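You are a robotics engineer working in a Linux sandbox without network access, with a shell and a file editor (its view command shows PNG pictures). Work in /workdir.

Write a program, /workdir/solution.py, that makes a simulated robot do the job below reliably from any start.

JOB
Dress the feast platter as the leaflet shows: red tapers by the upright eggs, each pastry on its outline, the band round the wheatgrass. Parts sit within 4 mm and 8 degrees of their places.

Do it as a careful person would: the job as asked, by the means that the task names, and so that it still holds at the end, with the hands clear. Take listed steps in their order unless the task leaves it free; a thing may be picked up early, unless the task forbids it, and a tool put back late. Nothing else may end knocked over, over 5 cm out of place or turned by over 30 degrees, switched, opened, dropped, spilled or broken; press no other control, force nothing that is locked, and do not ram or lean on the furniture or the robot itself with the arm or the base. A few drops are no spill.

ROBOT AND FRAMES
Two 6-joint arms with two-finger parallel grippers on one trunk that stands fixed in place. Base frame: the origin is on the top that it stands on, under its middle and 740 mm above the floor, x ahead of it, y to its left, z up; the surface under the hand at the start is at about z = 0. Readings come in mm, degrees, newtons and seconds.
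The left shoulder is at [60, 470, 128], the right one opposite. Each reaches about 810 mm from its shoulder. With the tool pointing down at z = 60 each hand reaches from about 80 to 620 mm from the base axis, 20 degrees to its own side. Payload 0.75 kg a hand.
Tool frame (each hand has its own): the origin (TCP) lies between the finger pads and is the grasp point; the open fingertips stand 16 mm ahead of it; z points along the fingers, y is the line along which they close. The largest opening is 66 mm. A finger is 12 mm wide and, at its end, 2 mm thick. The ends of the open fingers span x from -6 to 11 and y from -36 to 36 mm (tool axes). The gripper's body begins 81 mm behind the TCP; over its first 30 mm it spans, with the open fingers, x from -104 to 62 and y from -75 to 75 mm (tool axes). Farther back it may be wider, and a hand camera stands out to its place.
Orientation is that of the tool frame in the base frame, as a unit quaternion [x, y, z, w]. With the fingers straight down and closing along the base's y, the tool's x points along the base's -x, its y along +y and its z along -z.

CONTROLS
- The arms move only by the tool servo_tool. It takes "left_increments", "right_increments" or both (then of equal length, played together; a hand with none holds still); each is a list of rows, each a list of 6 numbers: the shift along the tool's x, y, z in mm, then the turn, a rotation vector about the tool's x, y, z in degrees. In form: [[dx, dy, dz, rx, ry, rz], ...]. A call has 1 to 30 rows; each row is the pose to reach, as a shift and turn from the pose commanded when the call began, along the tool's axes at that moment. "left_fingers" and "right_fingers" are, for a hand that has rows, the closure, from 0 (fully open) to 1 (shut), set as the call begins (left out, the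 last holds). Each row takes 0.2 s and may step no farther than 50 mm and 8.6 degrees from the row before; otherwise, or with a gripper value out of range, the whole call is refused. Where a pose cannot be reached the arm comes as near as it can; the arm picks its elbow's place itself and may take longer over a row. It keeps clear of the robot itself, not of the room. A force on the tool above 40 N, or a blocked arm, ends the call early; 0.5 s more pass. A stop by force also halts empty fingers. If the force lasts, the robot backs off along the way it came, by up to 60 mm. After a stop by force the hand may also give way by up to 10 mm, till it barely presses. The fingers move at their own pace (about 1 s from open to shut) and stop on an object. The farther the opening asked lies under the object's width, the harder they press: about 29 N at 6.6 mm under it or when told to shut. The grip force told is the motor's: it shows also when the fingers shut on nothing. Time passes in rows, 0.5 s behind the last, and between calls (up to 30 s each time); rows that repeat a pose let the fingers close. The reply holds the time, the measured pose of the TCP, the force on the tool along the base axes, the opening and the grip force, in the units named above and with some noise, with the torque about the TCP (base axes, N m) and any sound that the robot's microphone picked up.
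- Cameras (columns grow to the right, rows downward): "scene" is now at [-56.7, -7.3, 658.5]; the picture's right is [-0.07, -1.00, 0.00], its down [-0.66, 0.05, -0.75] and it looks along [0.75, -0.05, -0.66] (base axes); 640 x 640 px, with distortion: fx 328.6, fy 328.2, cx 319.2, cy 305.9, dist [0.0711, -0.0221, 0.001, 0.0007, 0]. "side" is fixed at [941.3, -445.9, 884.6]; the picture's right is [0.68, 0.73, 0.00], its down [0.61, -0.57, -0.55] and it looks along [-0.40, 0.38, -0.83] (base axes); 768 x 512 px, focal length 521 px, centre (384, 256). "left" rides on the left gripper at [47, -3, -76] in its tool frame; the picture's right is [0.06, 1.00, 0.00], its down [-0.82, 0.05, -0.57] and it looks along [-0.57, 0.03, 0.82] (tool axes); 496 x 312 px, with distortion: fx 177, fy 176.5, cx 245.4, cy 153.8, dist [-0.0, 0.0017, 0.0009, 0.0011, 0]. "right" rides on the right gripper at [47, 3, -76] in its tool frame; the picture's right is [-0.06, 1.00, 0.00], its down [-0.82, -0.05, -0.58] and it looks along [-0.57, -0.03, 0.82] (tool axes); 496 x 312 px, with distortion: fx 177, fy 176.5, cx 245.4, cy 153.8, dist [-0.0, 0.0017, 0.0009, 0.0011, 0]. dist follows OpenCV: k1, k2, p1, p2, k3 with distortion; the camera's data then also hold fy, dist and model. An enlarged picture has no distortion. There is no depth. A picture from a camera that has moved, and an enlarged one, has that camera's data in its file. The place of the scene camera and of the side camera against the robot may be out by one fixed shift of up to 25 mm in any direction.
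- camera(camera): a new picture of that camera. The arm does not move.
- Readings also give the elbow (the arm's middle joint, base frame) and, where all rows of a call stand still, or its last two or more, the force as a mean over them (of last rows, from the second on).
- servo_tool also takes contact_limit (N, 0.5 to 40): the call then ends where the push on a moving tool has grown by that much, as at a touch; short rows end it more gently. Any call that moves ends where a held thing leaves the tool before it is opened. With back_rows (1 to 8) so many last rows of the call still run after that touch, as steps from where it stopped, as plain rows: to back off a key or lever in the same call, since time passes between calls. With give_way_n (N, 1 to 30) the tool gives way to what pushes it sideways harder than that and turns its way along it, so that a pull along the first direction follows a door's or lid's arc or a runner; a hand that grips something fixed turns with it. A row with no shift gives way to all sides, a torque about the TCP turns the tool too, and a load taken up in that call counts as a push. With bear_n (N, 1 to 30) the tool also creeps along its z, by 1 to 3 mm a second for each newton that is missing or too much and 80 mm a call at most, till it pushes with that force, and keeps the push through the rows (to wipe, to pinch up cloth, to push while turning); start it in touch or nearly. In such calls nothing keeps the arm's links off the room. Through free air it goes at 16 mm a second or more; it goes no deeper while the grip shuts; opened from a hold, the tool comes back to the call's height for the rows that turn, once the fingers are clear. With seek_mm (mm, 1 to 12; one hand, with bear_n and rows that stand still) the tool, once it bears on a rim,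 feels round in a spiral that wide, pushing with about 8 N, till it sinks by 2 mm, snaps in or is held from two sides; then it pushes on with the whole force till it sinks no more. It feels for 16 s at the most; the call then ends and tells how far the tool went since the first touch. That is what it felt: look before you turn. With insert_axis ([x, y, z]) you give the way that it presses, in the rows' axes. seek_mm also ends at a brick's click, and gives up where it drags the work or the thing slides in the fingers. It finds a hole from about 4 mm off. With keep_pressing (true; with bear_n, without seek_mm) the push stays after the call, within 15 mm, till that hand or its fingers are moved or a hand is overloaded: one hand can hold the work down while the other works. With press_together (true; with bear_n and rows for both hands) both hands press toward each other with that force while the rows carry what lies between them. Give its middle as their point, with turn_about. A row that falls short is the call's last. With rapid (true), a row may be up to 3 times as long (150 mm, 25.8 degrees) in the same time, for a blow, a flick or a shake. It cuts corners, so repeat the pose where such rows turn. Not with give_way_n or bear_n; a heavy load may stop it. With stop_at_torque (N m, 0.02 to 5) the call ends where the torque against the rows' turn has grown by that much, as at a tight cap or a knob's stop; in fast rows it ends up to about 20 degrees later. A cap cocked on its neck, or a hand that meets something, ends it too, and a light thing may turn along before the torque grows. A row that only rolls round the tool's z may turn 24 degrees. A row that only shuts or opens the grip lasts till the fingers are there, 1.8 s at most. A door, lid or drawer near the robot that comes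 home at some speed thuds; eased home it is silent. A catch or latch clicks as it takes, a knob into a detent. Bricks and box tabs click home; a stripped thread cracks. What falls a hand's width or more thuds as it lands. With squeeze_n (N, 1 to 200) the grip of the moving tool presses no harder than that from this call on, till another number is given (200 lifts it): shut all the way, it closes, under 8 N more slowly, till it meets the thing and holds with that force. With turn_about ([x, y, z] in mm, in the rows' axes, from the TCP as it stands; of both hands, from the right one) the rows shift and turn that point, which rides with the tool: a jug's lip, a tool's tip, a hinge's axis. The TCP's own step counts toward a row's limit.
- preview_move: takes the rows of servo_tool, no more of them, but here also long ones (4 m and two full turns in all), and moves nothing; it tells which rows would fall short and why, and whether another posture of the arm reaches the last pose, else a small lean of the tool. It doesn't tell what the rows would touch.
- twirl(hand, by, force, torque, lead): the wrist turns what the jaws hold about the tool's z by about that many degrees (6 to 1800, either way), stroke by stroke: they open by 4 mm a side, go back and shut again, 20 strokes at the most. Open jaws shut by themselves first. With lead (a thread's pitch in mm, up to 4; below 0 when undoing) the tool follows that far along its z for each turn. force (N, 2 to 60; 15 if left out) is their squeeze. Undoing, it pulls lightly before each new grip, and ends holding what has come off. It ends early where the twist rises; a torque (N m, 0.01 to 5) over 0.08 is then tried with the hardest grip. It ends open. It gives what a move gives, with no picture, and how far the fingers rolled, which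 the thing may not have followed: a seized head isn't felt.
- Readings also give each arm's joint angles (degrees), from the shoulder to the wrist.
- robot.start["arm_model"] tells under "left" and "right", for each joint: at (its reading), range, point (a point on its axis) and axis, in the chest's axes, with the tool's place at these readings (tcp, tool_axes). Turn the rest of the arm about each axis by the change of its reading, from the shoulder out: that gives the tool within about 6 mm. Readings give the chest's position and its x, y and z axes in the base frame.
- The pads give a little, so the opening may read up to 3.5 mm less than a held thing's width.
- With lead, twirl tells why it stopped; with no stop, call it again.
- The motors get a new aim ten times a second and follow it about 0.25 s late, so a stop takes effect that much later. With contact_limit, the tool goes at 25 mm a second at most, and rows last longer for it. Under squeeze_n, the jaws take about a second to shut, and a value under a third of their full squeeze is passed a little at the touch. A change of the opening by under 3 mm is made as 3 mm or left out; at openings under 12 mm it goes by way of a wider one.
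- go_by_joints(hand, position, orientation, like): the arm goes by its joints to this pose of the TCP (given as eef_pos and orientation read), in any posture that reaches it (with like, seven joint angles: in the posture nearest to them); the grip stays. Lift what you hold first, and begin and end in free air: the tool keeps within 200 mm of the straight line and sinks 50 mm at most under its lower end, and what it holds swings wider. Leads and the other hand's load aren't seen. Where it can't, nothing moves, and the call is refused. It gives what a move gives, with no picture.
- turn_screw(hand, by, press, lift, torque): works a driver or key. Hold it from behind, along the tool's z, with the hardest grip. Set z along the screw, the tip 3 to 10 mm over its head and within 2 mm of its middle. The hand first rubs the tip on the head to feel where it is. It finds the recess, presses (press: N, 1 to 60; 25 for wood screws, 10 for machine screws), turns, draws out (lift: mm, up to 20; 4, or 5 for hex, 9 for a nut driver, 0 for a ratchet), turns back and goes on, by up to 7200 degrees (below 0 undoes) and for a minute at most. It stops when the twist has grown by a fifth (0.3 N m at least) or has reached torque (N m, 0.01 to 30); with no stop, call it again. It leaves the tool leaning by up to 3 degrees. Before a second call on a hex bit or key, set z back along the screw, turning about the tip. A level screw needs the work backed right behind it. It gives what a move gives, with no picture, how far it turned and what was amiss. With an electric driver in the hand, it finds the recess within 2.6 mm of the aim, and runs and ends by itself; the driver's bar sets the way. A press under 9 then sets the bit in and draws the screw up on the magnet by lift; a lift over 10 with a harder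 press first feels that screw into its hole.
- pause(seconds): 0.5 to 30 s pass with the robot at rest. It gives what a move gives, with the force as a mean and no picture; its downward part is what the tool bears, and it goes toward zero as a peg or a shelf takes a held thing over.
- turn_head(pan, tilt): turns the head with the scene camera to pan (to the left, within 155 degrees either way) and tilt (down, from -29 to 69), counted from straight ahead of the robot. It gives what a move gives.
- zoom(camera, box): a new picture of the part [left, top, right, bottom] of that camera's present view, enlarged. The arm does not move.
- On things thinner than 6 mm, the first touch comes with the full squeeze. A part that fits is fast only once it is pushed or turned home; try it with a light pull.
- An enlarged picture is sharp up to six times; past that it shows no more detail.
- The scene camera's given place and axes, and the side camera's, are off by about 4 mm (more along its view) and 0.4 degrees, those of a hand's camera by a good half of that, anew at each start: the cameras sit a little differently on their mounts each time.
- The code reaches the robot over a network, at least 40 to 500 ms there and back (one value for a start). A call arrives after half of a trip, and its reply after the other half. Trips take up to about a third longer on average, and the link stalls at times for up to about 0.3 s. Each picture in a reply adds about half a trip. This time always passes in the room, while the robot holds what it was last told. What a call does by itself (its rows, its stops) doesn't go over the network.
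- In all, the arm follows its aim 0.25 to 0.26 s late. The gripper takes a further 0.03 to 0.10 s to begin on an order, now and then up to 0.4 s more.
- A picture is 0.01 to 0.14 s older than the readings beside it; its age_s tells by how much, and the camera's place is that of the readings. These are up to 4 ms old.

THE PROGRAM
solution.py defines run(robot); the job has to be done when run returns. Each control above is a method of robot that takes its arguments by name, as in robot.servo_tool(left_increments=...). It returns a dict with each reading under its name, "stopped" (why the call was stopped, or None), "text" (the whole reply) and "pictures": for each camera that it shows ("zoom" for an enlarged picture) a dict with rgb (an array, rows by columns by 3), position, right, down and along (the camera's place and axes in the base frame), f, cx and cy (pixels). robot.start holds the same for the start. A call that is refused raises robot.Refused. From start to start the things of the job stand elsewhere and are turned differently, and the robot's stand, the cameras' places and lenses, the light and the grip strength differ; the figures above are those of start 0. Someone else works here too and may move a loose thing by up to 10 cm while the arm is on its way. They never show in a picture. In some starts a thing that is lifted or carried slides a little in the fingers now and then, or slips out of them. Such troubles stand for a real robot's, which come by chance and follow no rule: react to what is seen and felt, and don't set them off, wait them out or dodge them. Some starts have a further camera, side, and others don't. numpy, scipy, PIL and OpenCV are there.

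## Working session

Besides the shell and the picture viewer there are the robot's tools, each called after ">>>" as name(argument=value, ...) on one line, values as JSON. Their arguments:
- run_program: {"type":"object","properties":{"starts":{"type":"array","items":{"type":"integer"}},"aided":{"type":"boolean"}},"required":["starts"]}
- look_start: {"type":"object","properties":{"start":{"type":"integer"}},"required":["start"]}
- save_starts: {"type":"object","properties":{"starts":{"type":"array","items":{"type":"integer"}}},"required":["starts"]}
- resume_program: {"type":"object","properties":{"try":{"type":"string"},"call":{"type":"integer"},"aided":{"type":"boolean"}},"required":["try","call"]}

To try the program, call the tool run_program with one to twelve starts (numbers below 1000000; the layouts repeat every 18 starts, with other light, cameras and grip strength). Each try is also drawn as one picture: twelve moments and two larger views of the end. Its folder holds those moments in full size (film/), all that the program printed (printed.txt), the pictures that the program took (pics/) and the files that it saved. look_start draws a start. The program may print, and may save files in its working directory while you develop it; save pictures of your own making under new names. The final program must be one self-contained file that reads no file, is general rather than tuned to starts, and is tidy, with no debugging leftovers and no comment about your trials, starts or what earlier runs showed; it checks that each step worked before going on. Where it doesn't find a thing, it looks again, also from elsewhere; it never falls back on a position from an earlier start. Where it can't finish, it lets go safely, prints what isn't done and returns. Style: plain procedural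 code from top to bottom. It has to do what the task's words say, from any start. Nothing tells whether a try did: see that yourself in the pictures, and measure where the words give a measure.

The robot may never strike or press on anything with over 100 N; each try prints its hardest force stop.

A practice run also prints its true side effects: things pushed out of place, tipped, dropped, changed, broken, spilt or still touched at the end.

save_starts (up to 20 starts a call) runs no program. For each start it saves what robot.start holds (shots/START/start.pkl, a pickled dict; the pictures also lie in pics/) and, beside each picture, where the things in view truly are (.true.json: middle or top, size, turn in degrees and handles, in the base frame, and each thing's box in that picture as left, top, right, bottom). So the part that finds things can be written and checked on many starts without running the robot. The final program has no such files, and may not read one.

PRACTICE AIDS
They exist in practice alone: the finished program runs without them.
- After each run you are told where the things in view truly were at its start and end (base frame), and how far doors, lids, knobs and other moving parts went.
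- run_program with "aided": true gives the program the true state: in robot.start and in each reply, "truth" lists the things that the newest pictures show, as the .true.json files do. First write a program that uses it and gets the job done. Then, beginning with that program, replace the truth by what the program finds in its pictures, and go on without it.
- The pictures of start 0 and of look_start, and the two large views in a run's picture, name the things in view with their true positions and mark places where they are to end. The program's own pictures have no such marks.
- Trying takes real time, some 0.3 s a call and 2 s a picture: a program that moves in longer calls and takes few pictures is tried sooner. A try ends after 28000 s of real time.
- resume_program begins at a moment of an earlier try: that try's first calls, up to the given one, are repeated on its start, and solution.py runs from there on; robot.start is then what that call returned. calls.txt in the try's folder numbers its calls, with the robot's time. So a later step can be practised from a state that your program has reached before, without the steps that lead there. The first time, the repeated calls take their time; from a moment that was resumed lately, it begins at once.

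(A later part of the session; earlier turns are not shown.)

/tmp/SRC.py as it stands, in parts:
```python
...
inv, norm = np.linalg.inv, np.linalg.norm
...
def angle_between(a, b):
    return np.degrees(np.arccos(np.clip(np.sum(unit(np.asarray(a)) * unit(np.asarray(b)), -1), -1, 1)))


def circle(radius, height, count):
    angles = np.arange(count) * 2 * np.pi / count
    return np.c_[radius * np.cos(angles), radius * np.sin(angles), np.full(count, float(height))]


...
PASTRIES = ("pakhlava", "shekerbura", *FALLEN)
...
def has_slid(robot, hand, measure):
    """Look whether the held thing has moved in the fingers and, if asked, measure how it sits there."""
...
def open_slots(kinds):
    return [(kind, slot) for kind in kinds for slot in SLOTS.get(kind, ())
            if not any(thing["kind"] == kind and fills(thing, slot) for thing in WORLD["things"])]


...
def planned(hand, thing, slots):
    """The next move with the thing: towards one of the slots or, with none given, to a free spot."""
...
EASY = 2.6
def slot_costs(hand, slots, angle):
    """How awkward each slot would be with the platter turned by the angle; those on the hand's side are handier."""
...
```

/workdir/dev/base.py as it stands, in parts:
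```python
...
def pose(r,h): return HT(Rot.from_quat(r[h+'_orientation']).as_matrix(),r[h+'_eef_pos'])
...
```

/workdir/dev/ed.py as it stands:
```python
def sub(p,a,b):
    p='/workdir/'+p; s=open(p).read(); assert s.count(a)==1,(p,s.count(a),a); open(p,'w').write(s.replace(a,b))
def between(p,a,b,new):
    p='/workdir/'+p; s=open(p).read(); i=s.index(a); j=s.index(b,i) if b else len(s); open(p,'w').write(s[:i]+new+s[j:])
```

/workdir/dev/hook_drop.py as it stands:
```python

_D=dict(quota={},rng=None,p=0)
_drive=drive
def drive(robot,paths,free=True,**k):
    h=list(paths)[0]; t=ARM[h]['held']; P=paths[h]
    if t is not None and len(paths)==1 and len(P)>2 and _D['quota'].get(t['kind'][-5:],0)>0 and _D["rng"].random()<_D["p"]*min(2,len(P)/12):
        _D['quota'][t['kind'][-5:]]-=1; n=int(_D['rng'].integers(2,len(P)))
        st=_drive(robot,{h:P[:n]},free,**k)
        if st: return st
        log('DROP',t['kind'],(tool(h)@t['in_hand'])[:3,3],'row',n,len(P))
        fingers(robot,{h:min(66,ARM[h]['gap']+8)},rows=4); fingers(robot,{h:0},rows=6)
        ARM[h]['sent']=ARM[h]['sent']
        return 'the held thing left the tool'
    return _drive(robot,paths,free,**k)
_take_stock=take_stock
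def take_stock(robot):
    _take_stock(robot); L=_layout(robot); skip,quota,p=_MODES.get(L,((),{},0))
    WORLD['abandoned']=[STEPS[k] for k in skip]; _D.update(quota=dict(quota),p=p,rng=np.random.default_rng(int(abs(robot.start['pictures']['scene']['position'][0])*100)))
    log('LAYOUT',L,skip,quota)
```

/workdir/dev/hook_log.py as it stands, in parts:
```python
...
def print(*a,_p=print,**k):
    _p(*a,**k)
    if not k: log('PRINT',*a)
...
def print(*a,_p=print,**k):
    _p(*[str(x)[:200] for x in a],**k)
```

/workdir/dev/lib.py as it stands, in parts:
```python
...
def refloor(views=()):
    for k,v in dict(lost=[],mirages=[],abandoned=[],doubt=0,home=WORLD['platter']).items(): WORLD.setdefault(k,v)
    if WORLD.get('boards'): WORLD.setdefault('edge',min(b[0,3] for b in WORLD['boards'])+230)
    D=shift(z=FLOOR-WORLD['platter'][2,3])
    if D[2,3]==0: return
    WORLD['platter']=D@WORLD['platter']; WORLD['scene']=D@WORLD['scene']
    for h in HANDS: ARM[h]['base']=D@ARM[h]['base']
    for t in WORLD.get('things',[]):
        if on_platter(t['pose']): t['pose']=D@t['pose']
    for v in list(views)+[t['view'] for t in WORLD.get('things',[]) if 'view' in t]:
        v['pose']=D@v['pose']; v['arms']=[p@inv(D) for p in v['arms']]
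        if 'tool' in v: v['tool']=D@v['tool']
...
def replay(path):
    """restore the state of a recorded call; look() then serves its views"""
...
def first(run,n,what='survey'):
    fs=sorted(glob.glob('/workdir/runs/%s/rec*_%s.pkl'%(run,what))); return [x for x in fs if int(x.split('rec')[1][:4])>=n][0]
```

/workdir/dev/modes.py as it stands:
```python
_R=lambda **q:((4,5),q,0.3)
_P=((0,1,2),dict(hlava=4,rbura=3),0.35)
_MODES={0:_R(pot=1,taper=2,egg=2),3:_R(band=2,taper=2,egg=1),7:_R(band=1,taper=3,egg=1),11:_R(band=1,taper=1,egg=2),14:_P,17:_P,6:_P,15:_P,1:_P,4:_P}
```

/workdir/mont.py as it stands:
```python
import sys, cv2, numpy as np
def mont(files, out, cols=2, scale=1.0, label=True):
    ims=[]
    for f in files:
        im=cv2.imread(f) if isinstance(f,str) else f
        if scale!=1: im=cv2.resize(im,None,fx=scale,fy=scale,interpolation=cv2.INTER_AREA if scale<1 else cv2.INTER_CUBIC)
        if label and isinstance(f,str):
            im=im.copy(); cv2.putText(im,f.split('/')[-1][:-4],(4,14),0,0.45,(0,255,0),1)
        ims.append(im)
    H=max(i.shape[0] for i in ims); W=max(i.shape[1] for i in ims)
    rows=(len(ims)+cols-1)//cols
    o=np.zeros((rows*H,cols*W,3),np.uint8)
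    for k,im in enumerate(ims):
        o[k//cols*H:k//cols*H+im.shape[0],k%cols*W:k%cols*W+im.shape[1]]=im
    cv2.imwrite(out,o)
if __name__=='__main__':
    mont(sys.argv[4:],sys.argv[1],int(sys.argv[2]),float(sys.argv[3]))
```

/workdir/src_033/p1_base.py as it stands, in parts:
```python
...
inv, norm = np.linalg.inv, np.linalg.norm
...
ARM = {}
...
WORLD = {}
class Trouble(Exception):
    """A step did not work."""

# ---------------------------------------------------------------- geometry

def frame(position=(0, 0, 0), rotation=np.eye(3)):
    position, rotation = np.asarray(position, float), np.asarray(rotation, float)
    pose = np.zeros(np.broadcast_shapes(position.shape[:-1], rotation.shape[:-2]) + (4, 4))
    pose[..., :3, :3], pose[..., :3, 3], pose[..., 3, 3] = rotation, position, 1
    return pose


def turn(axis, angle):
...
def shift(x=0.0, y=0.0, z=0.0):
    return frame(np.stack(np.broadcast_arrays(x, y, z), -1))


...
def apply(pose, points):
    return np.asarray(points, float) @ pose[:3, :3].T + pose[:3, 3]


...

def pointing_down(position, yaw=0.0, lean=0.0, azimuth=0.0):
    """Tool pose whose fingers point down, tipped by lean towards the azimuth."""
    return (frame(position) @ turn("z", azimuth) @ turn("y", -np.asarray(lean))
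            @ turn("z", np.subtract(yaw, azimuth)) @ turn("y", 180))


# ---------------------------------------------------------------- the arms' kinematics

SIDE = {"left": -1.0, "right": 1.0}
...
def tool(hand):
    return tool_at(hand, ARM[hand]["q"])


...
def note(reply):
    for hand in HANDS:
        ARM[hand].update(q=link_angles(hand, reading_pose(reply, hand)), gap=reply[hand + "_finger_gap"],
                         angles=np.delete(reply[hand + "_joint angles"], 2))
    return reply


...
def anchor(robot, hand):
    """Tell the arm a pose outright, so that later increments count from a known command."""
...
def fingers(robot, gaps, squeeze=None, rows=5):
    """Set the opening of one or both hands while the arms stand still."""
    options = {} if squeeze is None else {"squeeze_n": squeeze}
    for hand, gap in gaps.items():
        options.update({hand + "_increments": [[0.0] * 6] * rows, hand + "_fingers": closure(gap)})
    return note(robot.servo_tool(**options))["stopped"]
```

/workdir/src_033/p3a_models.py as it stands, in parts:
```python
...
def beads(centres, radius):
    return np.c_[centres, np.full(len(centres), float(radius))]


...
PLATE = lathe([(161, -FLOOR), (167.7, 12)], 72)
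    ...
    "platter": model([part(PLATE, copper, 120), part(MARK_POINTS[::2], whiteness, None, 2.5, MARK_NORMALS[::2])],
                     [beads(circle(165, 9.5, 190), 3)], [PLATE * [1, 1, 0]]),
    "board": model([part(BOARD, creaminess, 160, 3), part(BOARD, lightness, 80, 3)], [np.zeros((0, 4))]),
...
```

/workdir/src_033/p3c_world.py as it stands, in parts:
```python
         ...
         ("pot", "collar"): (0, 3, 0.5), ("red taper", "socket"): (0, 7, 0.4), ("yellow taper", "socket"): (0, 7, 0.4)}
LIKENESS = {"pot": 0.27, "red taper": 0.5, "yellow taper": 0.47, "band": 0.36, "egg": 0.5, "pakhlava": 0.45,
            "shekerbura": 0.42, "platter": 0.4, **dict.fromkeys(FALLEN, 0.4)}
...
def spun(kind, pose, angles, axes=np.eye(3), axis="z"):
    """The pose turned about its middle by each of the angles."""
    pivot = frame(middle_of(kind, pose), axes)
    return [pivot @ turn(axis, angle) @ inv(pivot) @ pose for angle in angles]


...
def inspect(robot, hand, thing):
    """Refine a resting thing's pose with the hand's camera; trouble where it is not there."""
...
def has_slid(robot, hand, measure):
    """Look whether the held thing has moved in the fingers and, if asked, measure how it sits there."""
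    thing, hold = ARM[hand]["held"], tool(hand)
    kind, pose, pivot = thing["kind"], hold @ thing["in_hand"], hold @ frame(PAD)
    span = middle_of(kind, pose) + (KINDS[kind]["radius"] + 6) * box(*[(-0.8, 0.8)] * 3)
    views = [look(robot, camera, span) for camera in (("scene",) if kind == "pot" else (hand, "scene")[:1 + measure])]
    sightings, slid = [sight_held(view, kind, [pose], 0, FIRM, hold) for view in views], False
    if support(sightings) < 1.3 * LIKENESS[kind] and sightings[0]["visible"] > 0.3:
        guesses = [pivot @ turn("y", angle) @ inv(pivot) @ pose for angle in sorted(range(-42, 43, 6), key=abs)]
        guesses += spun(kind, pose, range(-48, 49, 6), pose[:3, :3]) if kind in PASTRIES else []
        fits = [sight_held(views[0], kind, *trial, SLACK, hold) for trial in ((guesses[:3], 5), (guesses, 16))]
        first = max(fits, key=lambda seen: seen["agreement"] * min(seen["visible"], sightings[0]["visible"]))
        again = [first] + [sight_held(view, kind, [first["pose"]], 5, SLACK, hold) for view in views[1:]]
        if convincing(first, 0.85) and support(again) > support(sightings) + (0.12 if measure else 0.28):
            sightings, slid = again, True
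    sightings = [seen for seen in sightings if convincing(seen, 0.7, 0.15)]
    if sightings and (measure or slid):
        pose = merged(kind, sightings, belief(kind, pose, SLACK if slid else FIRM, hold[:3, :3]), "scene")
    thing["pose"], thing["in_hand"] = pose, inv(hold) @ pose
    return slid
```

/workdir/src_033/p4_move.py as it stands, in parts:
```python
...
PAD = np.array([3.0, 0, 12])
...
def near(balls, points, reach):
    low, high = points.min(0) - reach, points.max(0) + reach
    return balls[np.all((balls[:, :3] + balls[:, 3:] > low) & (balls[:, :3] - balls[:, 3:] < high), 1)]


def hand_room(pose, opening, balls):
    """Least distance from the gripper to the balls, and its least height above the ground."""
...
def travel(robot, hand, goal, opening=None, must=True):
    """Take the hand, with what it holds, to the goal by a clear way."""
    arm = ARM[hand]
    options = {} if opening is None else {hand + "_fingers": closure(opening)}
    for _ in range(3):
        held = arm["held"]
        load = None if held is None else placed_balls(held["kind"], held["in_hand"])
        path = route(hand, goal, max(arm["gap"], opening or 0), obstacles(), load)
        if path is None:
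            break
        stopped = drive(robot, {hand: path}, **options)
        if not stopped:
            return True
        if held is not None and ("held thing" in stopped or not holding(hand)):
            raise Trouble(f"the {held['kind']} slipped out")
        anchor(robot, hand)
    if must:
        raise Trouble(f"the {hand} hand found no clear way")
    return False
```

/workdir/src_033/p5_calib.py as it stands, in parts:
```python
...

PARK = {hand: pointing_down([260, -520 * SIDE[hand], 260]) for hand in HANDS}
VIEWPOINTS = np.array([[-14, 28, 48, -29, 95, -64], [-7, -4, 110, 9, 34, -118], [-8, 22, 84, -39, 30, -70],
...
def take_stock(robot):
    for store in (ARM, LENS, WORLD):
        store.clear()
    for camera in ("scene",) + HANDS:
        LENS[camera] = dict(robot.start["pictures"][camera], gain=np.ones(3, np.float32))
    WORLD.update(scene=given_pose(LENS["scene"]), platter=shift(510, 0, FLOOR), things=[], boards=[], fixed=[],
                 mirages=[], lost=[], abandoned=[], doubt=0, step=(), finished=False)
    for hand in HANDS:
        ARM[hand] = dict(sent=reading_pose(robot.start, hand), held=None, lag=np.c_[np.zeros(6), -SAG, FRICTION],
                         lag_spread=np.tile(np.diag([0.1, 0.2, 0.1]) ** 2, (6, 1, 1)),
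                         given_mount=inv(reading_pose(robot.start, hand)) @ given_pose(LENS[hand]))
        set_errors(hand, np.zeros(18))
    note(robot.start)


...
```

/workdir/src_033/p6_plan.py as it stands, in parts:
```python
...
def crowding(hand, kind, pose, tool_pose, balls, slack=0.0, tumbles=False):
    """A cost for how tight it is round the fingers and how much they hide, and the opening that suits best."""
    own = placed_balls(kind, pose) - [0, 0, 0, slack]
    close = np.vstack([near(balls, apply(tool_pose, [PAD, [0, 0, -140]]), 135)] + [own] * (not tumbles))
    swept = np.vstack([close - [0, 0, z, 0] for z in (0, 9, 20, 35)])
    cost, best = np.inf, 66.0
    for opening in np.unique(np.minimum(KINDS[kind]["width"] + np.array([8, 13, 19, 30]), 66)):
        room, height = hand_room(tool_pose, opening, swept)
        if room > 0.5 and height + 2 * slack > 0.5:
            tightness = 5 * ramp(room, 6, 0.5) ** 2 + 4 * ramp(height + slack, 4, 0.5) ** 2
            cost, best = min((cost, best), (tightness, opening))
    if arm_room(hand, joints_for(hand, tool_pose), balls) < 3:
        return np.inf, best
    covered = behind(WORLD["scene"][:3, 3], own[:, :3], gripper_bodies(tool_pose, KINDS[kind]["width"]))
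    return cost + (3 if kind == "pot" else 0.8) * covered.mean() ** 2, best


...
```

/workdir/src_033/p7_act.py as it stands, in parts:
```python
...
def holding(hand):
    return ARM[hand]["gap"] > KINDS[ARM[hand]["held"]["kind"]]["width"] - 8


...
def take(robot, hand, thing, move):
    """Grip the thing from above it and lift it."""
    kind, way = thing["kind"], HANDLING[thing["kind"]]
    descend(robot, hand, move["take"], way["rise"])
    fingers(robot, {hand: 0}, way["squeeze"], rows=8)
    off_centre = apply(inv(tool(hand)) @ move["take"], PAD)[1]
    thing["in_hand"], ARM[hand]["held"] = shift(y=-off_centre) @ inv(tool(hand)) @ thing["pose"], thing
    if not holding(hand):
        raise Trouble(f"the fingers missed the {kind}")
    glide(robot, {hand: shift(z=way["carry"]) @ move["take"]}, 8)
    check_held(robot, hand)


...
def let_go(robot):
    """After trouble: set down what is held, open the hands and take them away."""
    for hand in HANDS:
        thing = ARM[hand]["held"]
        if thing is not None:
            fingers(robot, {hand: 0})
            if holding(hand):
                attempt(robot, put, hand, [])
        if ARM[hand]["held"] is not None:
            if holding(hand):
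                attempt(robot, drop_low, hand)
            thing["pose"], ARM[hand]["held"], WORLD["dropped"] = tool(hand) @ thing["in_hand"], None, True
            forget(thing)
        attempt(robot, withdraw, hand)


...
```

```bash
cd /workdir && cat > /tmp/e.py <<'E'
exec(open('dev/ed.py').read())
between('src/p1_base.py','def pointing_down(','# ------------------------------------------------------------'+"---- the arms' kin",'')
sub('src/p5_calib.py','pointing_down([260, -520 * SIDE[hand], 260])','shift(260, -520 * SIDE[hand], 260) @ turn("y", 180)')
sub('src/p6_plan.py','''    close = np.vstack([near(balls, apply(tool_pose, [PAD, [0, 0, -140]]), 135)] + [own] * (not tumbles))
    swept = np.vstack([close - [0, 0, z, 0] for z in (0, 9, 20, 35)])
''','''    others = near(balls, apply(tool_pose, [PAD, [0, 0, -140]]), 135)
    swept = np.vstack([close - [0, 0, z, 0] for close in [others] + [own] * (not tumbles) for z in (0, 9, 20, 35)])
''')
sub('src/p6_plan.py','''            cost, best = min((cost, best), (tightness, opening))
''','''            cost, best = min((cost, best), (tightness, opening))
        elif hand_room(tool_pose, opening, others)[0] < 0:
            break
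''')
sub('src/p6_plan.py','''    """A cost for how tight it is round the fingers and how much they hide, and the opening that suits best."""
''','''    """A cost for how tight it is round the fingers and how much they hide, and the opening that suits best.

    The fingers never open so far that something else comes between them.
    """
''')
sub('src/p1_base.py','''                         angles=np.delete(reply[hand + "_joint angles"], 2))
    return reply''','''                         angles=np.delete(reply[hand + "_joint angles"], 2))
    WORLD["slipped"] |= "held thing left" in (reply.get("stopped") or "")
    return reply''')
sub('src/p5_calib.py','doubt=0, step=(), finished=False)','doubt=0, step=(), slipped=False, finished=False)')
sub('src/p4_move.py','''        if held is not None and ("held thing" in stopped or not holding(hand)):
            raise Trouble(f"the {held['kind']} slipped out")
        anchor(robot, hand)
''','''        if held is not None and (WORLD["slipped"] or not holding(hand)):
            raise Trouble(f"the {held['kind']} slipped out")
        anchor(robot, hand)
        if "blocked" in stopped:
            break
''')
sub('src/p7_act.py','''    thing["in_hand"], ARM[hand]["held"] = shift(y=-off_centre) @ inv(tool(hand)) @ thing["pose"], thing
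''','''    thing["in_hand"] = shift(y=-off_centre) @ inv(tool(hand)) @ thing["pose"]
    ARM[hand]["held"], WORLD["slipped"] = thing, False
''')
sub('src/p7_act.py','''        if thing is not None:
            fingers(robot, {hand: 0})
            if holding(hand):
''','''        if thing is not None and not WORLD["slipped"]:
            fingers(robot, {hand: 0})
            if holding(hand):
''')
sub('src/p3c_world.py','''        guesses += spun(kind, pose, range(-48, 49, 6), pose[:3, :3]) if kind in PASTRIES else []
''','''        guesses += (spun(kind, pose, range(-48, 49, 6), pose[:3, :3]) if kind in PASTRIES
                    else [shift(z=-25) @ pose] * ("taper" in kind))
''')
E
python3 /tmp/e.py; cat >> dev/lib.py <<'E'
def pointing_down(position, yaw=0.0, lean=0.0, azimuth=0.0):
    return (frame(position) @ turn("z", azimuth) @ turn("y", -np.asarray(lean)) @ turn("z", np.subtract(yaw, azimuth)) @ turn("y", 180))
E
sed -n 85,96p src/p1_base.py; grep -n "pointing_down" dev/hook_log.py dev/hook_drop.py dev/layouts.py; grep -h -A3 "STOPPED.*held thing" runs/0{19,25,31,33}_*/log.txt | grep "fingers" | grep -v "'left.*'right" | sed -E 's/.*fingers //' | sort | uniq -c | sort -rn | head -20; sed -n 100,209p src/p3b_fit.py
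```

```text
def jacobian(function, count, step=1e-3):
    value = function(np.zeros(count))
    return value, np.array([(function(step * e) - value) / step for e in np.eye(count)]).T


# ---------------------------------------------------------------- the arms' kinematics

SIDE = {"left": -1.0, "right": 1.0}
SHOULDER = {"left": np.array([60.0, 470, 128]), "right": np.array([60.0, -470, 128])}
UPPER_ARM, FOREARM, HAND_LENGTH = np.hypot(60, 300), 300.0, 199.7
ELBOW_SET = np.degrees(np.arctan2(60, 300))
      4 {'left': (10.0, 9.9, 0.1)}
      2 {'right': (10.0, 9.9, 0.0)}
      2 {'right': (10.0, 10.0, 0.1)}
      2 {'right': (0.0, 0.0, 11.7)}
      2 {'right': (0.0, 0.0, 0.0)}
      2 {'left': (66.0, 65.9, 0.1)}
      2 {'left': (10.0, 9.9, 0.0)}
      2 {'left': (10.0, 10.0, 0.0)}
      2 {'left': (0.0, 0.0, 0.1)}
      1 {'right': (10.0, 10.2, 0.1)}
      1 {'right': (10.0, 10.1, 0.1)}
      1 {'right': (10.0, 10.0, 0.2)}
      1 {'right': (10.0, 10.0, 0.0)}
      1 {'right': (0.0, 40.7, 6.9)}
      1 {'right': (0.0, 0.0, 9.8)}
      1 {'right': (0.0, 0.0, 3.8)}
      1 {'right': (0.0, 0.0, 2.1)}
      1 {'right': (0.0, 0.0, 19.2)}
      1 {'right': (0.0, 0.0, 10.0)}
      1 {'left': (66.0, 65.8, 0.0)}
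    return np.sum((project(edges["view"], apply(pose, edges["points"])) - edges["pixels"]) * edges["normals"],
                  1) / edges["scale"]


def agreement(edges, pose):
    """The share of the visible outline that the picture bears out."""
    return np.sum(edges["strength"] * ramp(np.abs(edge_errors(edges, pose)), 1.2, 0.15)) / max(edges["clear"].sum(), 1)


def colouring(view, kind, pose, others):
    """How far the picture shows the thing's colours inside its outline."""
    shares, bodies = [], blockers(view, kind, pose, others, False)
    for points, tint in KINDS[kind]["skin"]:
        points = apply(pose, points)
        points = points[~hidden(view, points, bodies)]
        shares += [np.mean(tint(sample(view["image"], project(view, points))))] if len(points) > 2 else []
    return min(shares, default=1.0)


def height_over_ground(kind, pose):
    points = apply(pose, KINDS[kind]["body"])
    return np.min(points[:, 2] - ground(points))


def belief(kind, guess, doubt, axes=np.eye(3), grounded=False):
    """What is expected of a pose before looking: a function that gives its surprise."""
    def surprise(pose):
        tilt = (pose[:3, :3] @ guess[:3, :3].T)[[2, 0, 1, 1, 2, 0], [1, 2, 0, 2, 0, 1]]
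        change = np.r_[(middle_of(kind, pose) - middle_of(kind, guess)) @ axes, 28.65 * (tilt[:3] - tilt[3:]) @ axes]
        return np.r_[change / doubt, [height_over_ground(kind, pose) / 0.4] if grounded else []]
    return surprise


def adjust(kind, pose, sightings, surprise, reach, slack=(0.01,)):
    """The pose that best meets the edges of one or more pictures.

    Each picture may be shifted by its slack, and may show the thing a little stouter or thinner.
    """
    drift, centre = np.zeros((len(sightings), 4)), frame(KINDS[kind]["middle"])
    spread = np.c_[slack, slack, slack, np.full(len(slack), 0.4)]
    weight = np.concatenate([edges["strength"] / (0.3 + 1.2 / edges["scale"]) ** 2 for edges in sightings])
    for _ in range(2 * len(sightings)):
        def misfit(change):
            trial, drifts = pose @ centre @ from_row(change[:6]) @ inv(centre), drift + change[6:].reshape(-1, 4)
            errors = [edge_errors(edges, frame(off[:3]) @ trial) + off[3] for edges, off in zip(sightings, drifts)]
            return np.concatenate(errors + [surprise(trial), (drifts / spread).ravel()])
        error, slope = jacobian(misfit, 6 + drift.size)
        trust = np.r_[weight / (1 + (2.5 * error[:len(weight)] / reach) ** 2) ** 2, np.ones(len(error) - len(weight))]
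        change = -np.linalg.solve(slope.T @ (slope * trust[:, None]), slope.T @ (trust * error))
        pose, drift = pose @ centre @ from_row(change[:6]) @ inv(centre), drift + change[6:].reshape(-1, 4)
    return pose


def straightened(view, points, grain, border):
    """The picture round the points at grain mm a pixel; the scene camera's as if it looked straight down."""
    pose = frame(view["pose"][:3, 3]) @ turn("x", 180) if view["camera"] == "scene" else view["pose"]
    small = dict(pose=pose, f=np.median(apply(inv(pose), points)[:, 2]) / grain, centre=np.zeros(2))
    pixels = np.clip(project(small, points), -2 * small["f"], 2 * small["f"])
    small["centre"] = border - pixels.min(0)
    grid = np.stack(np.meshgrid(*[np.arange(int(size) + 2 * border) + 0.5 for size in np.ptp(pixels, axis=0)]), -1)
    blur = 0.4 * grain * view["f"] / norm(points.mean(0) - pose[:3, 3])
    return dict(small, image=sample(cv2.GaussianBlur(view["image"], (0, 0), blur),
                                    project(view, pose[:3, 3] + 100 * rays(small, grid))))


def candidates(view, parts, poses, span, grain, taken=()):
    """Shift each rough pose about by span mm to where the picture resembles the thing; best first."""
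    spots, half = np.array([apply(pose, parts[0]["points"].mean(0)) for pose in poses]), int(span / grain)
    small = straightened(view, np.vstack([apply(pose, piece["points"]) for pose in poses for piece in parts]),
                         grain, half + 12)
    image = small["image"]
    free = np.ones(image.shape[:2], np.float32)
    for other in taken:
        for piece in KINDS[other["kind"]]["parts"]:
            if piece["normals"] is None and piece["tint"] is not not_red:
                cv2.fillConvexPoly(free, np.int32(outline(small, other["pose"], piece, 32)[1]), np.nan)
    windows = [sliding_window_view(np.pad(piece["tint"](np.nan_to_num(image)) * free + 0 * image[..., 0], half,
                                          constant_values=np.nan), (2 * half + 1,) * 2) for piece in parts]
    found = []
    for pose, spot in zip(poses, spots):
        score, count = 0, 0
        for piece, window in zip(parts, windows):
            _, pixels, normals = outline(small, pose, piece, piece["count"] // 2)
            inner, outer = (np.clip(np.int32(pixels + way * piece["depth"] / grain * normals), 0,
                                    np.array(image.shape[1::-1]) - 1).T for way in (-1, 1))
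            steps = np.clip(window[inner[1], inner[0]] - window[outer[1], outer[0]], -0.5, 0.5)
            score, count = score + np.nansum(steps, 0), count + len(pixels)
        for row, column in np.argwhere((score == cv2.dilate(score, np.ones((9, 9)))) & (score > 0.06 * count)):
            there = at_height(small, project(small, spot) + [column - half, row - half], spot[2])
            found.append((score[row, column] / count, frame(there - spot) @ pose))
    return [pose for _, pose in sorted(found, key=lambda item: -item[0])]


def sight(view, kind, guesses, span, expect, others, parts=None):
    """Fit a thing to one picture from the best of some guesses; expect gives the belief that goes with a guess."""
    parts = parts or KINDS[kind]["parts"]
    bodies = blockers(view, kind, guesses[0], others)
    rough = span and candidates(view, parts, guesses, span, min(piece["depth"] for piece in parts) / 1.6)
    best = dict(kind=kind, agreement=0.0, view=view)
    for pose in (rough or guesses[:1])[:3]:
        surprise = expect(pose)
        for reach in (4, 2.5, 1.5, 1.2):
            edges = all_edges(view, pose, parts, reach, bodies)
            pose = adjust(kind, pose, [edges], surprise, reach)
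        if agreement(edges, pose) >= best["agreement"]:
            best.update(pose=pose, agreement=agreement(edges, pose), edges=edges, visible=edges["clear"].mean(),
                        colouring=colouring(view, kind, pose, others))
        if best["agreement"] > 0.8:
            break
    return best
```

```bash
cd /workdir && grep -B6 -A14 "'right': (0.0, 40.7, 6.9)" runs/0{19,25,31,33}_*/log.txt | sed -E 's/runs\///; s/log.txt//; s/ +/ /g' | cut -c1-190 | grep -B6 -A14 -m1 "held thing"
```

```text
033_start385/- 589/292 1129s plan egg [ 659.9 -406.8 13.3] lean 20 20 open 66 61 final 1 [ 538.6 -102.9 7. ]
033_start385/- 591/293 1161s inspect change [ 0.2 -0.8 -0.1 -0.8 -0.8 2.5] err [-0.5 -0.3 0.2] tilt 1/0
033_start385/- 591/293 1161s plan egg [ 660. -407.6 13.3] lean 21 20 open 66 61 final 1 [ 538.6 -102.9 7. ]
033_start385/- 593/293 1164s settle [-0.1 -1.1 1.2] n 0 F [2.3 0.6 3.4]
033_start385/- 594/293 1166s settle [ 0.4 -0.8 1.3] n 0 F [2.5 0.2 3.5]
033_start385/- 595/293 1169s STOPPED stopped in row 4 (right hand): the held thing left the tool; the commanded pose is now the measured one
033_start385/: 595/293 1169s fingers {'right': (0.0, 40.7, 6.9)}
033_start385/- 598/295 1171s held r0.68/1.0 s0.77/0.3 gap 40.7 moved [0.1 0.1 0.3] [-0.1 -0.1 -0.1] err [-0.2 -0.6 -0.4] tilt 1/1
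033_start385/- 598/295 1171s plan egg [ 660.3 -407.8 42.7] lean 21 20 open None 61 final 1 [ 538.6 -102.9 7. ]
033_start385/- 598/295 1171s route 46 rows top 82
033_start385/- 599/295 1177s DROP egg [ 630.6 -262.4 54.9] row 21 46
033_start385/- 600/295 1179s fingers {'right': (48.7, 48.8, 0.0)}
033_start385/- 601/295 1184s fingers {'right': (0.0, 0.0, 25.5)}
033_start385/- 601/295 1184s PRINT Trouble: the egg slipped out
033_start385/- 603/295 1187s fingers {'right': (0.0, 0.0, 25.4)}
033_start385/- 603/295 1187s LOOK forget egg [ 630.6 -262.2 54.9]
033_start385/- 604/295 1189s fingers {'right': (10.0, 10.1, 0.0)}
033_start385/- 611/299 1196s LOOK hunt egg [ 618.8 -268. 78.5]
033_start385/- 619/303 1213s LOOK fit [ 586.2 -270.1 19.1] a 0.90 w 4 tilt 101 h -1.1 err [ 0.3 -1.1 0.1] tilt 101/101
033_start385/- 619/303 1213s LOOK result True ('egg', np.False_)
```

```bash
cd /workdir && ls runs/033_start378 | sed -E 's/rec[0-9]+_//' | sort | uniq -c | sort -rn | head -5; cat > /tmp/a.py <<'E'
exec(open('dev/lib.py').read())
n=0; res=[]
for run in ('033_start378','033_start381','031_start1008','031_start1054'):
  for f in sorted(glob.glob('runs/%s/rec*_has_slid.pkl'%run)):
    r=replay(f); hand,measure=r['args']; t=ARM[hand]['held']
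    if 'taper' not in t['kind']: continue
    a=t['in_hand']; s=has_slid(None,hand,measure); d0=norm(t['in_hand'][:3,3]-a[:3,3]); b=t['in_hand']; out='%s %d %.1f'%(f[-17:-13],s,d0)
    if measure:
        dz=(12,20,30)[n%3]; n+=1
        t['in_hand']=a@shift(z=dz); s=has_slid(None,hand,measure); out+=' | %d: %d %.0f'%(dz,s,norm(t['in_hand'][:3,3]-b[:3,3]))
        print(out,end=';  ')
    elif s: print('FALSE',out)
E
time python3 /tmp/a.py
```

```text
     54 find_platter.pkl
     50 has_slid.pkl
     23 survey.pkl
     16 inspect.pkl
      1 truth.pkl
0121 0 1.0 | 12: 1 8;  0126 0 0.6 | 20: 1 17;  0148 0 0.6 | 30: 1 9;  0191 0 0.6 | 12: 0 13;  0232 0 0.3 | 20: 0 20;  0237 0 0.1 | 30: 0 30;  0259 0 2.2 | 12: 1 4;  0263 1 1.8 | 20: 0 20;  0285 0 0.8 | 30: 1 2;  0289 0 0.3 | 12: 1 12;  0340 0 0.8 | 20: 1 3;  0344 0 0.3 | 30: 1 8;  0364 0 1.5 | 12: 1 9;  0368 0 0.4 | 20: 1 20;  0124 0 1.3 | 30: 1 13;  0129 0 1.1 | 12: 1 6;  0199 0 0.9 | 20: 1 11;  0234 0 0.2 | 30: 0 30;  0239 0 0.5 | 12: 0 12;  0257 0 0.6 | 20: 1 9;  0262 0 1.0 | 30: 1 26;  0287 0 0.8 | 12: 1 11;  0291 0 0.5 | 20: 0 20;  0303 0 1.1 | 30: 0 30;  0356 0 1.0 | 12: 0 12;  0361 0 1.4 | 20: 0 20;  0381 0 0.7 | 30: 1 7;  0386 0 1.0 | 12: 1 9;  0129 0 0.8 | 20: 1 10;  0134 0 0.5 | 30: 1 26;  0155 0 0.8 | 12: 1 8;  0159 0 0.4 | 20: 0 20;  0178 0 1.6 | 30: 1 8;  0182 0 0.9 | 12: 0 11;  0203 0 0.6 | 20: 1 5;  0208 0 0.8 | 30: 0 30;  0231 0 0.6 | 12: 0 11;  0235 0 0.6 | 20: 1 2;  0290 0 2.6 | 30: 1 6;  0295 0 1.2 | 12: 0 11;  0153 0 0.7 | 20: 1 7;  0157 0 0.8 | 30: 1 12;  0184 0 1.1 | 12: 1 5;  0189 0 0.9 | 20: 1 20;  0214 0 1.6 | 30: 1 8;  0218 0 1.3 | 12: 0 11;  0242 0 0.5 | 20: 1 4;  0247 0 0.4 | 30: 0 30;  0274 0 0.7 | 12: 0 11;  0278 0 0.7 | 20: 1 20;  0301 0 0.8 | 30: 1 2;  0305 0 0.5 | 12: 0 12;  0322 0 0.9 | 20: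 0 20;  
real	0m23.661s
user	0m23.635s
sys	0m0.232s
```

```bash
cd /workdir && cp src/p3c_world.py /tmp/keep.py && python3 - <<'E'
exec(open('dev/ed.py').read())
sub('src/p3c_world.py','''        guesses += (spun(kind, pose, range(-48, 49, 6), pose[:3, :3]) if kind in PASTRIES
                    else [shift(z=-25) @ pose] * ("taper" in kind))
''','''        guesses += spun(kind, pose, range(-48, 49, 6), pose[:3, :3]) if kind in PASTRIES else []
''')
E
python3 /tmp/a.py | tr ';' '\n' | grep "| 30" | cut -d: -f2 | tr '\n' ';'
```

```text
 0 30; 0 30; 0 29; 0 30; 0 30; 0 30; 0 30; 0 30; 0 29; 0 30; 0 29; 0 30; 0 29; 0 30; 0 29; 0 30; 0 29;
```

```bash
cd /workdir && cp /tmp/keep.py src/p3c_world.py && cat dev/layouts.py | cut -c1-200 | head; python3 - <<'E'
exec(open('dev/ed.py').read())
sub('dev/hook_drop.py',"ARM[h]['sent']=ARM[h]['sent']","WORLD['slipped']=True")
sub('dev/hook_drop.py',"integers(2,len(P))","integers(max(2,len(P)//2),len(P))")
open('dev/modes.py','w').write('''_A=((),dict(band=1,hlava=1,rbura=1),0.3)
_B=((),dict(taper=1,egg=1,hlava=1),0.15)
_C=((),dict(hlava=2,rbura=1),0.15)
_MODES={11:_A,6:_A,2:_A,14:_A,7:_B,0:_B,9:_B,16:_B,17:_C,15:_C,4:_C,10:_C}
''')
E
grep -n "views_of\|best_free" dev/hook_log.py | cut -c1-220; sed -i "s/for k,v in dict(lost=\[\],/for k,v in dict(slipped=False,lost=[],/" dev/lib.py; cat > /tmp/a.py <<'E'
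exec(open('dev/lib.py').read())
for n,hand,k in ((101,'right','egg'),(1788,'left','pakhlava')):
    r=replay(first('033_start384',n,'inspect')); t=r['args'][1]; inspect(None,hand,t)
    sl=open_slots([k]); c=slot_costs(hand,sl,0); t0=time.time()
    m=planned(hand,t,[s for (_,s),x in zip(sl,c) if x<=max(EASY,c.min())])
    tips=apply(m['take'],[[3,s*m['opening']/2,16] for s in (-1,1)])
    print(k,'put' in m,m['opening'],angle_between(m['take'][:3,2],[0,0,-1]),norm((tips-WORLD['platter'][:3,3])[:,:2],axis=1),tips[:,2],'%.1fs'%(time.time()-t0))
E
python3 /tmp/a.py; cp dev/found032.pkl /tmp/found.pkl; time OMP_NUM_THREADS=1 python3 dev/t_perch.py > /tmp/perch_new.txt; grep -c . /tmp/perch_new.txt; grep '!!!' /tmp/perch_new.txt
```

```text
_LAYOUTS={0: [493, -388, 529, -301], 1: [507, -395, 515, -305], 2: [693, -345, 522, -264], 3: [545, -390, 536, -304], 4: [523, -438, 523, -267], 5: [500, -441, 530, -309], 6: [505, -374, 528, -272], 7
def _layout(robot):
    v=[x for t in robot.start['truth'] if t['name'] in('wheatgrass pot','red band') for x in t['centre'][:2]]
    return min(_LAYOUTS,key=lambda s:norm(np.subtract(_LAYOUTS[s],v)) if len(_LAYOUTS[s])==len(v) else 999)
82:_wrap('best_free_sight',_bf)
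egg True 61 19.920084412268302 [172.3 203.9] [18.1 14.9] 0.8s
pakhlava True 64.2 9.180373016772498 [109.  172.7] [12.7 20.6] 0.5s
93
14.08 shek tilt 147 h 0 r 147 5s [] !!! no way was found to move the overturned shekerbura
8.01 shek tilt 178 h 0 r 187 3s [] !!! no way was found to move the overturned shekerbura
real	1m46.330s
user	1m46.215s
sys	0m0.080s
```

```bash
cd /workdir && python3 - <<'E'
exec(open('dev/ed.py').read())
sub('src/p3a_models.py','[beads(circle(165, 9.5, 190), 3)], [PLATE','[beads(circle(165, 9.5, 190), 3), beads(circle(167, 13.3, 150), 1.8)], [PLATE')
E
python3 /tmp/a.py; (OMP_NUM_THREADS=1 python3 dev/t_perch.py > /tmp/perch_new.txt &) ; head -c 1500 dev/t_seq.py; time OMP_NUM_THREADS=1 python3 dev/t_seq.py 0 10 2>&1 | tail -8 | cut -c1-400; grep -c . /tmp/perch_new.txt; grep '!!!' /tmp/perch_new.txt
```

```text
egg True 55 9.743331417118425 [213.9 160. ] [12.  20.5] 0.8s
pakhlava True 47.2 7.601492256161918 [131.  152.8] [13.9 19.4] 0.7s
# ideal execution of the whole job from a run's first calibrated state: strokes and carry heights
exec(open('/workdir/dev/lib.py').read())
OUT={}
def turn_platter(robot,angle):
    while abs(angle)>6:
        a,_=plan_stroke(angle); move_platter(WORLD['platter']@turn('z',a)); angle-=a; SEQ.append('%+d'%a)
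def transfer(robot,h,t,slots):
    m=planned(h,t,slots)
    if 'put' not in m: t['pose']=resting(t['kind'],m['path'][1]@inv(m['take'])@t['pose']); SEQ.append('tw'); return
    up=shift(z=HANDLING[t['kind']]['carry']); t['in_hand']=inv(m['take'])@t['pose']; ARM[h].update(held=t,q=joints_for(h,up@m['take']))
    p=route(h,up@m['put'],KINDS[t['kind']]['width'],obstacles(),placed_balls(t['kind'],t['in_hand']))
    low=max(apply(x@t['in_hand'],KINDS[t['kind']]['body'])[:,2].min() for x in tool_at(h,np.array(p)))
    OUT.setdefault(t['kind'][-5:],[]).append(low); SEQ.append('%s%.0f'%(t['kind'][0],low)+('(t%.0f l%.0f,%.0f)'%tuple(angle_between(x[:3,2],[0,0,s]) for x,s in((m['goal'],1),(m['take'],-1),(m['put'],-1))) if t['kind'] in FALLEN else ''))
    t['pose']=m['goal']; t['perched']=t['pose'][2,2]<.4 and t['kind'] in FALLEN
    if t['kind'] in FALLEN and not t['perched']: t['kind']=sort_of(t['kind']); t['pose']=resting(t['kind'],frame(t['pose'][:3,3])@turn('z',heading(t['pose'][:3,0])))
    ARM[h].update(held=None,q=joints_for(h,PARK[h]))
for d in sys.argv[1:]:
    s=pickle.load(open(sorted(glob.glob(d+'/state*.pkl'))[2],'rb')); ARM.update(s['ARM']); WORLD.clear(); WORLD.update(sTraceback (most recent call last):
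  File "/workdir/dev/t_seq.py", line 18, in <module>
    s=pickle.load(open(sorted(glob.glob(d+'/state*.pkl'))[2],'rb')); ARM.update(s['ARM']); WORLD.clear(); WORLD.update(s['WORLD']); refloor(); SEQ=[]; t0=time.time()
                       ~~~~~~~~~~~~~~~~~~~~~~~~~~~~~~~~~~^^^
IndexError: list index out of range
0
real	0m0.562s
user	0m0.511s
sys	0m0.044s
```

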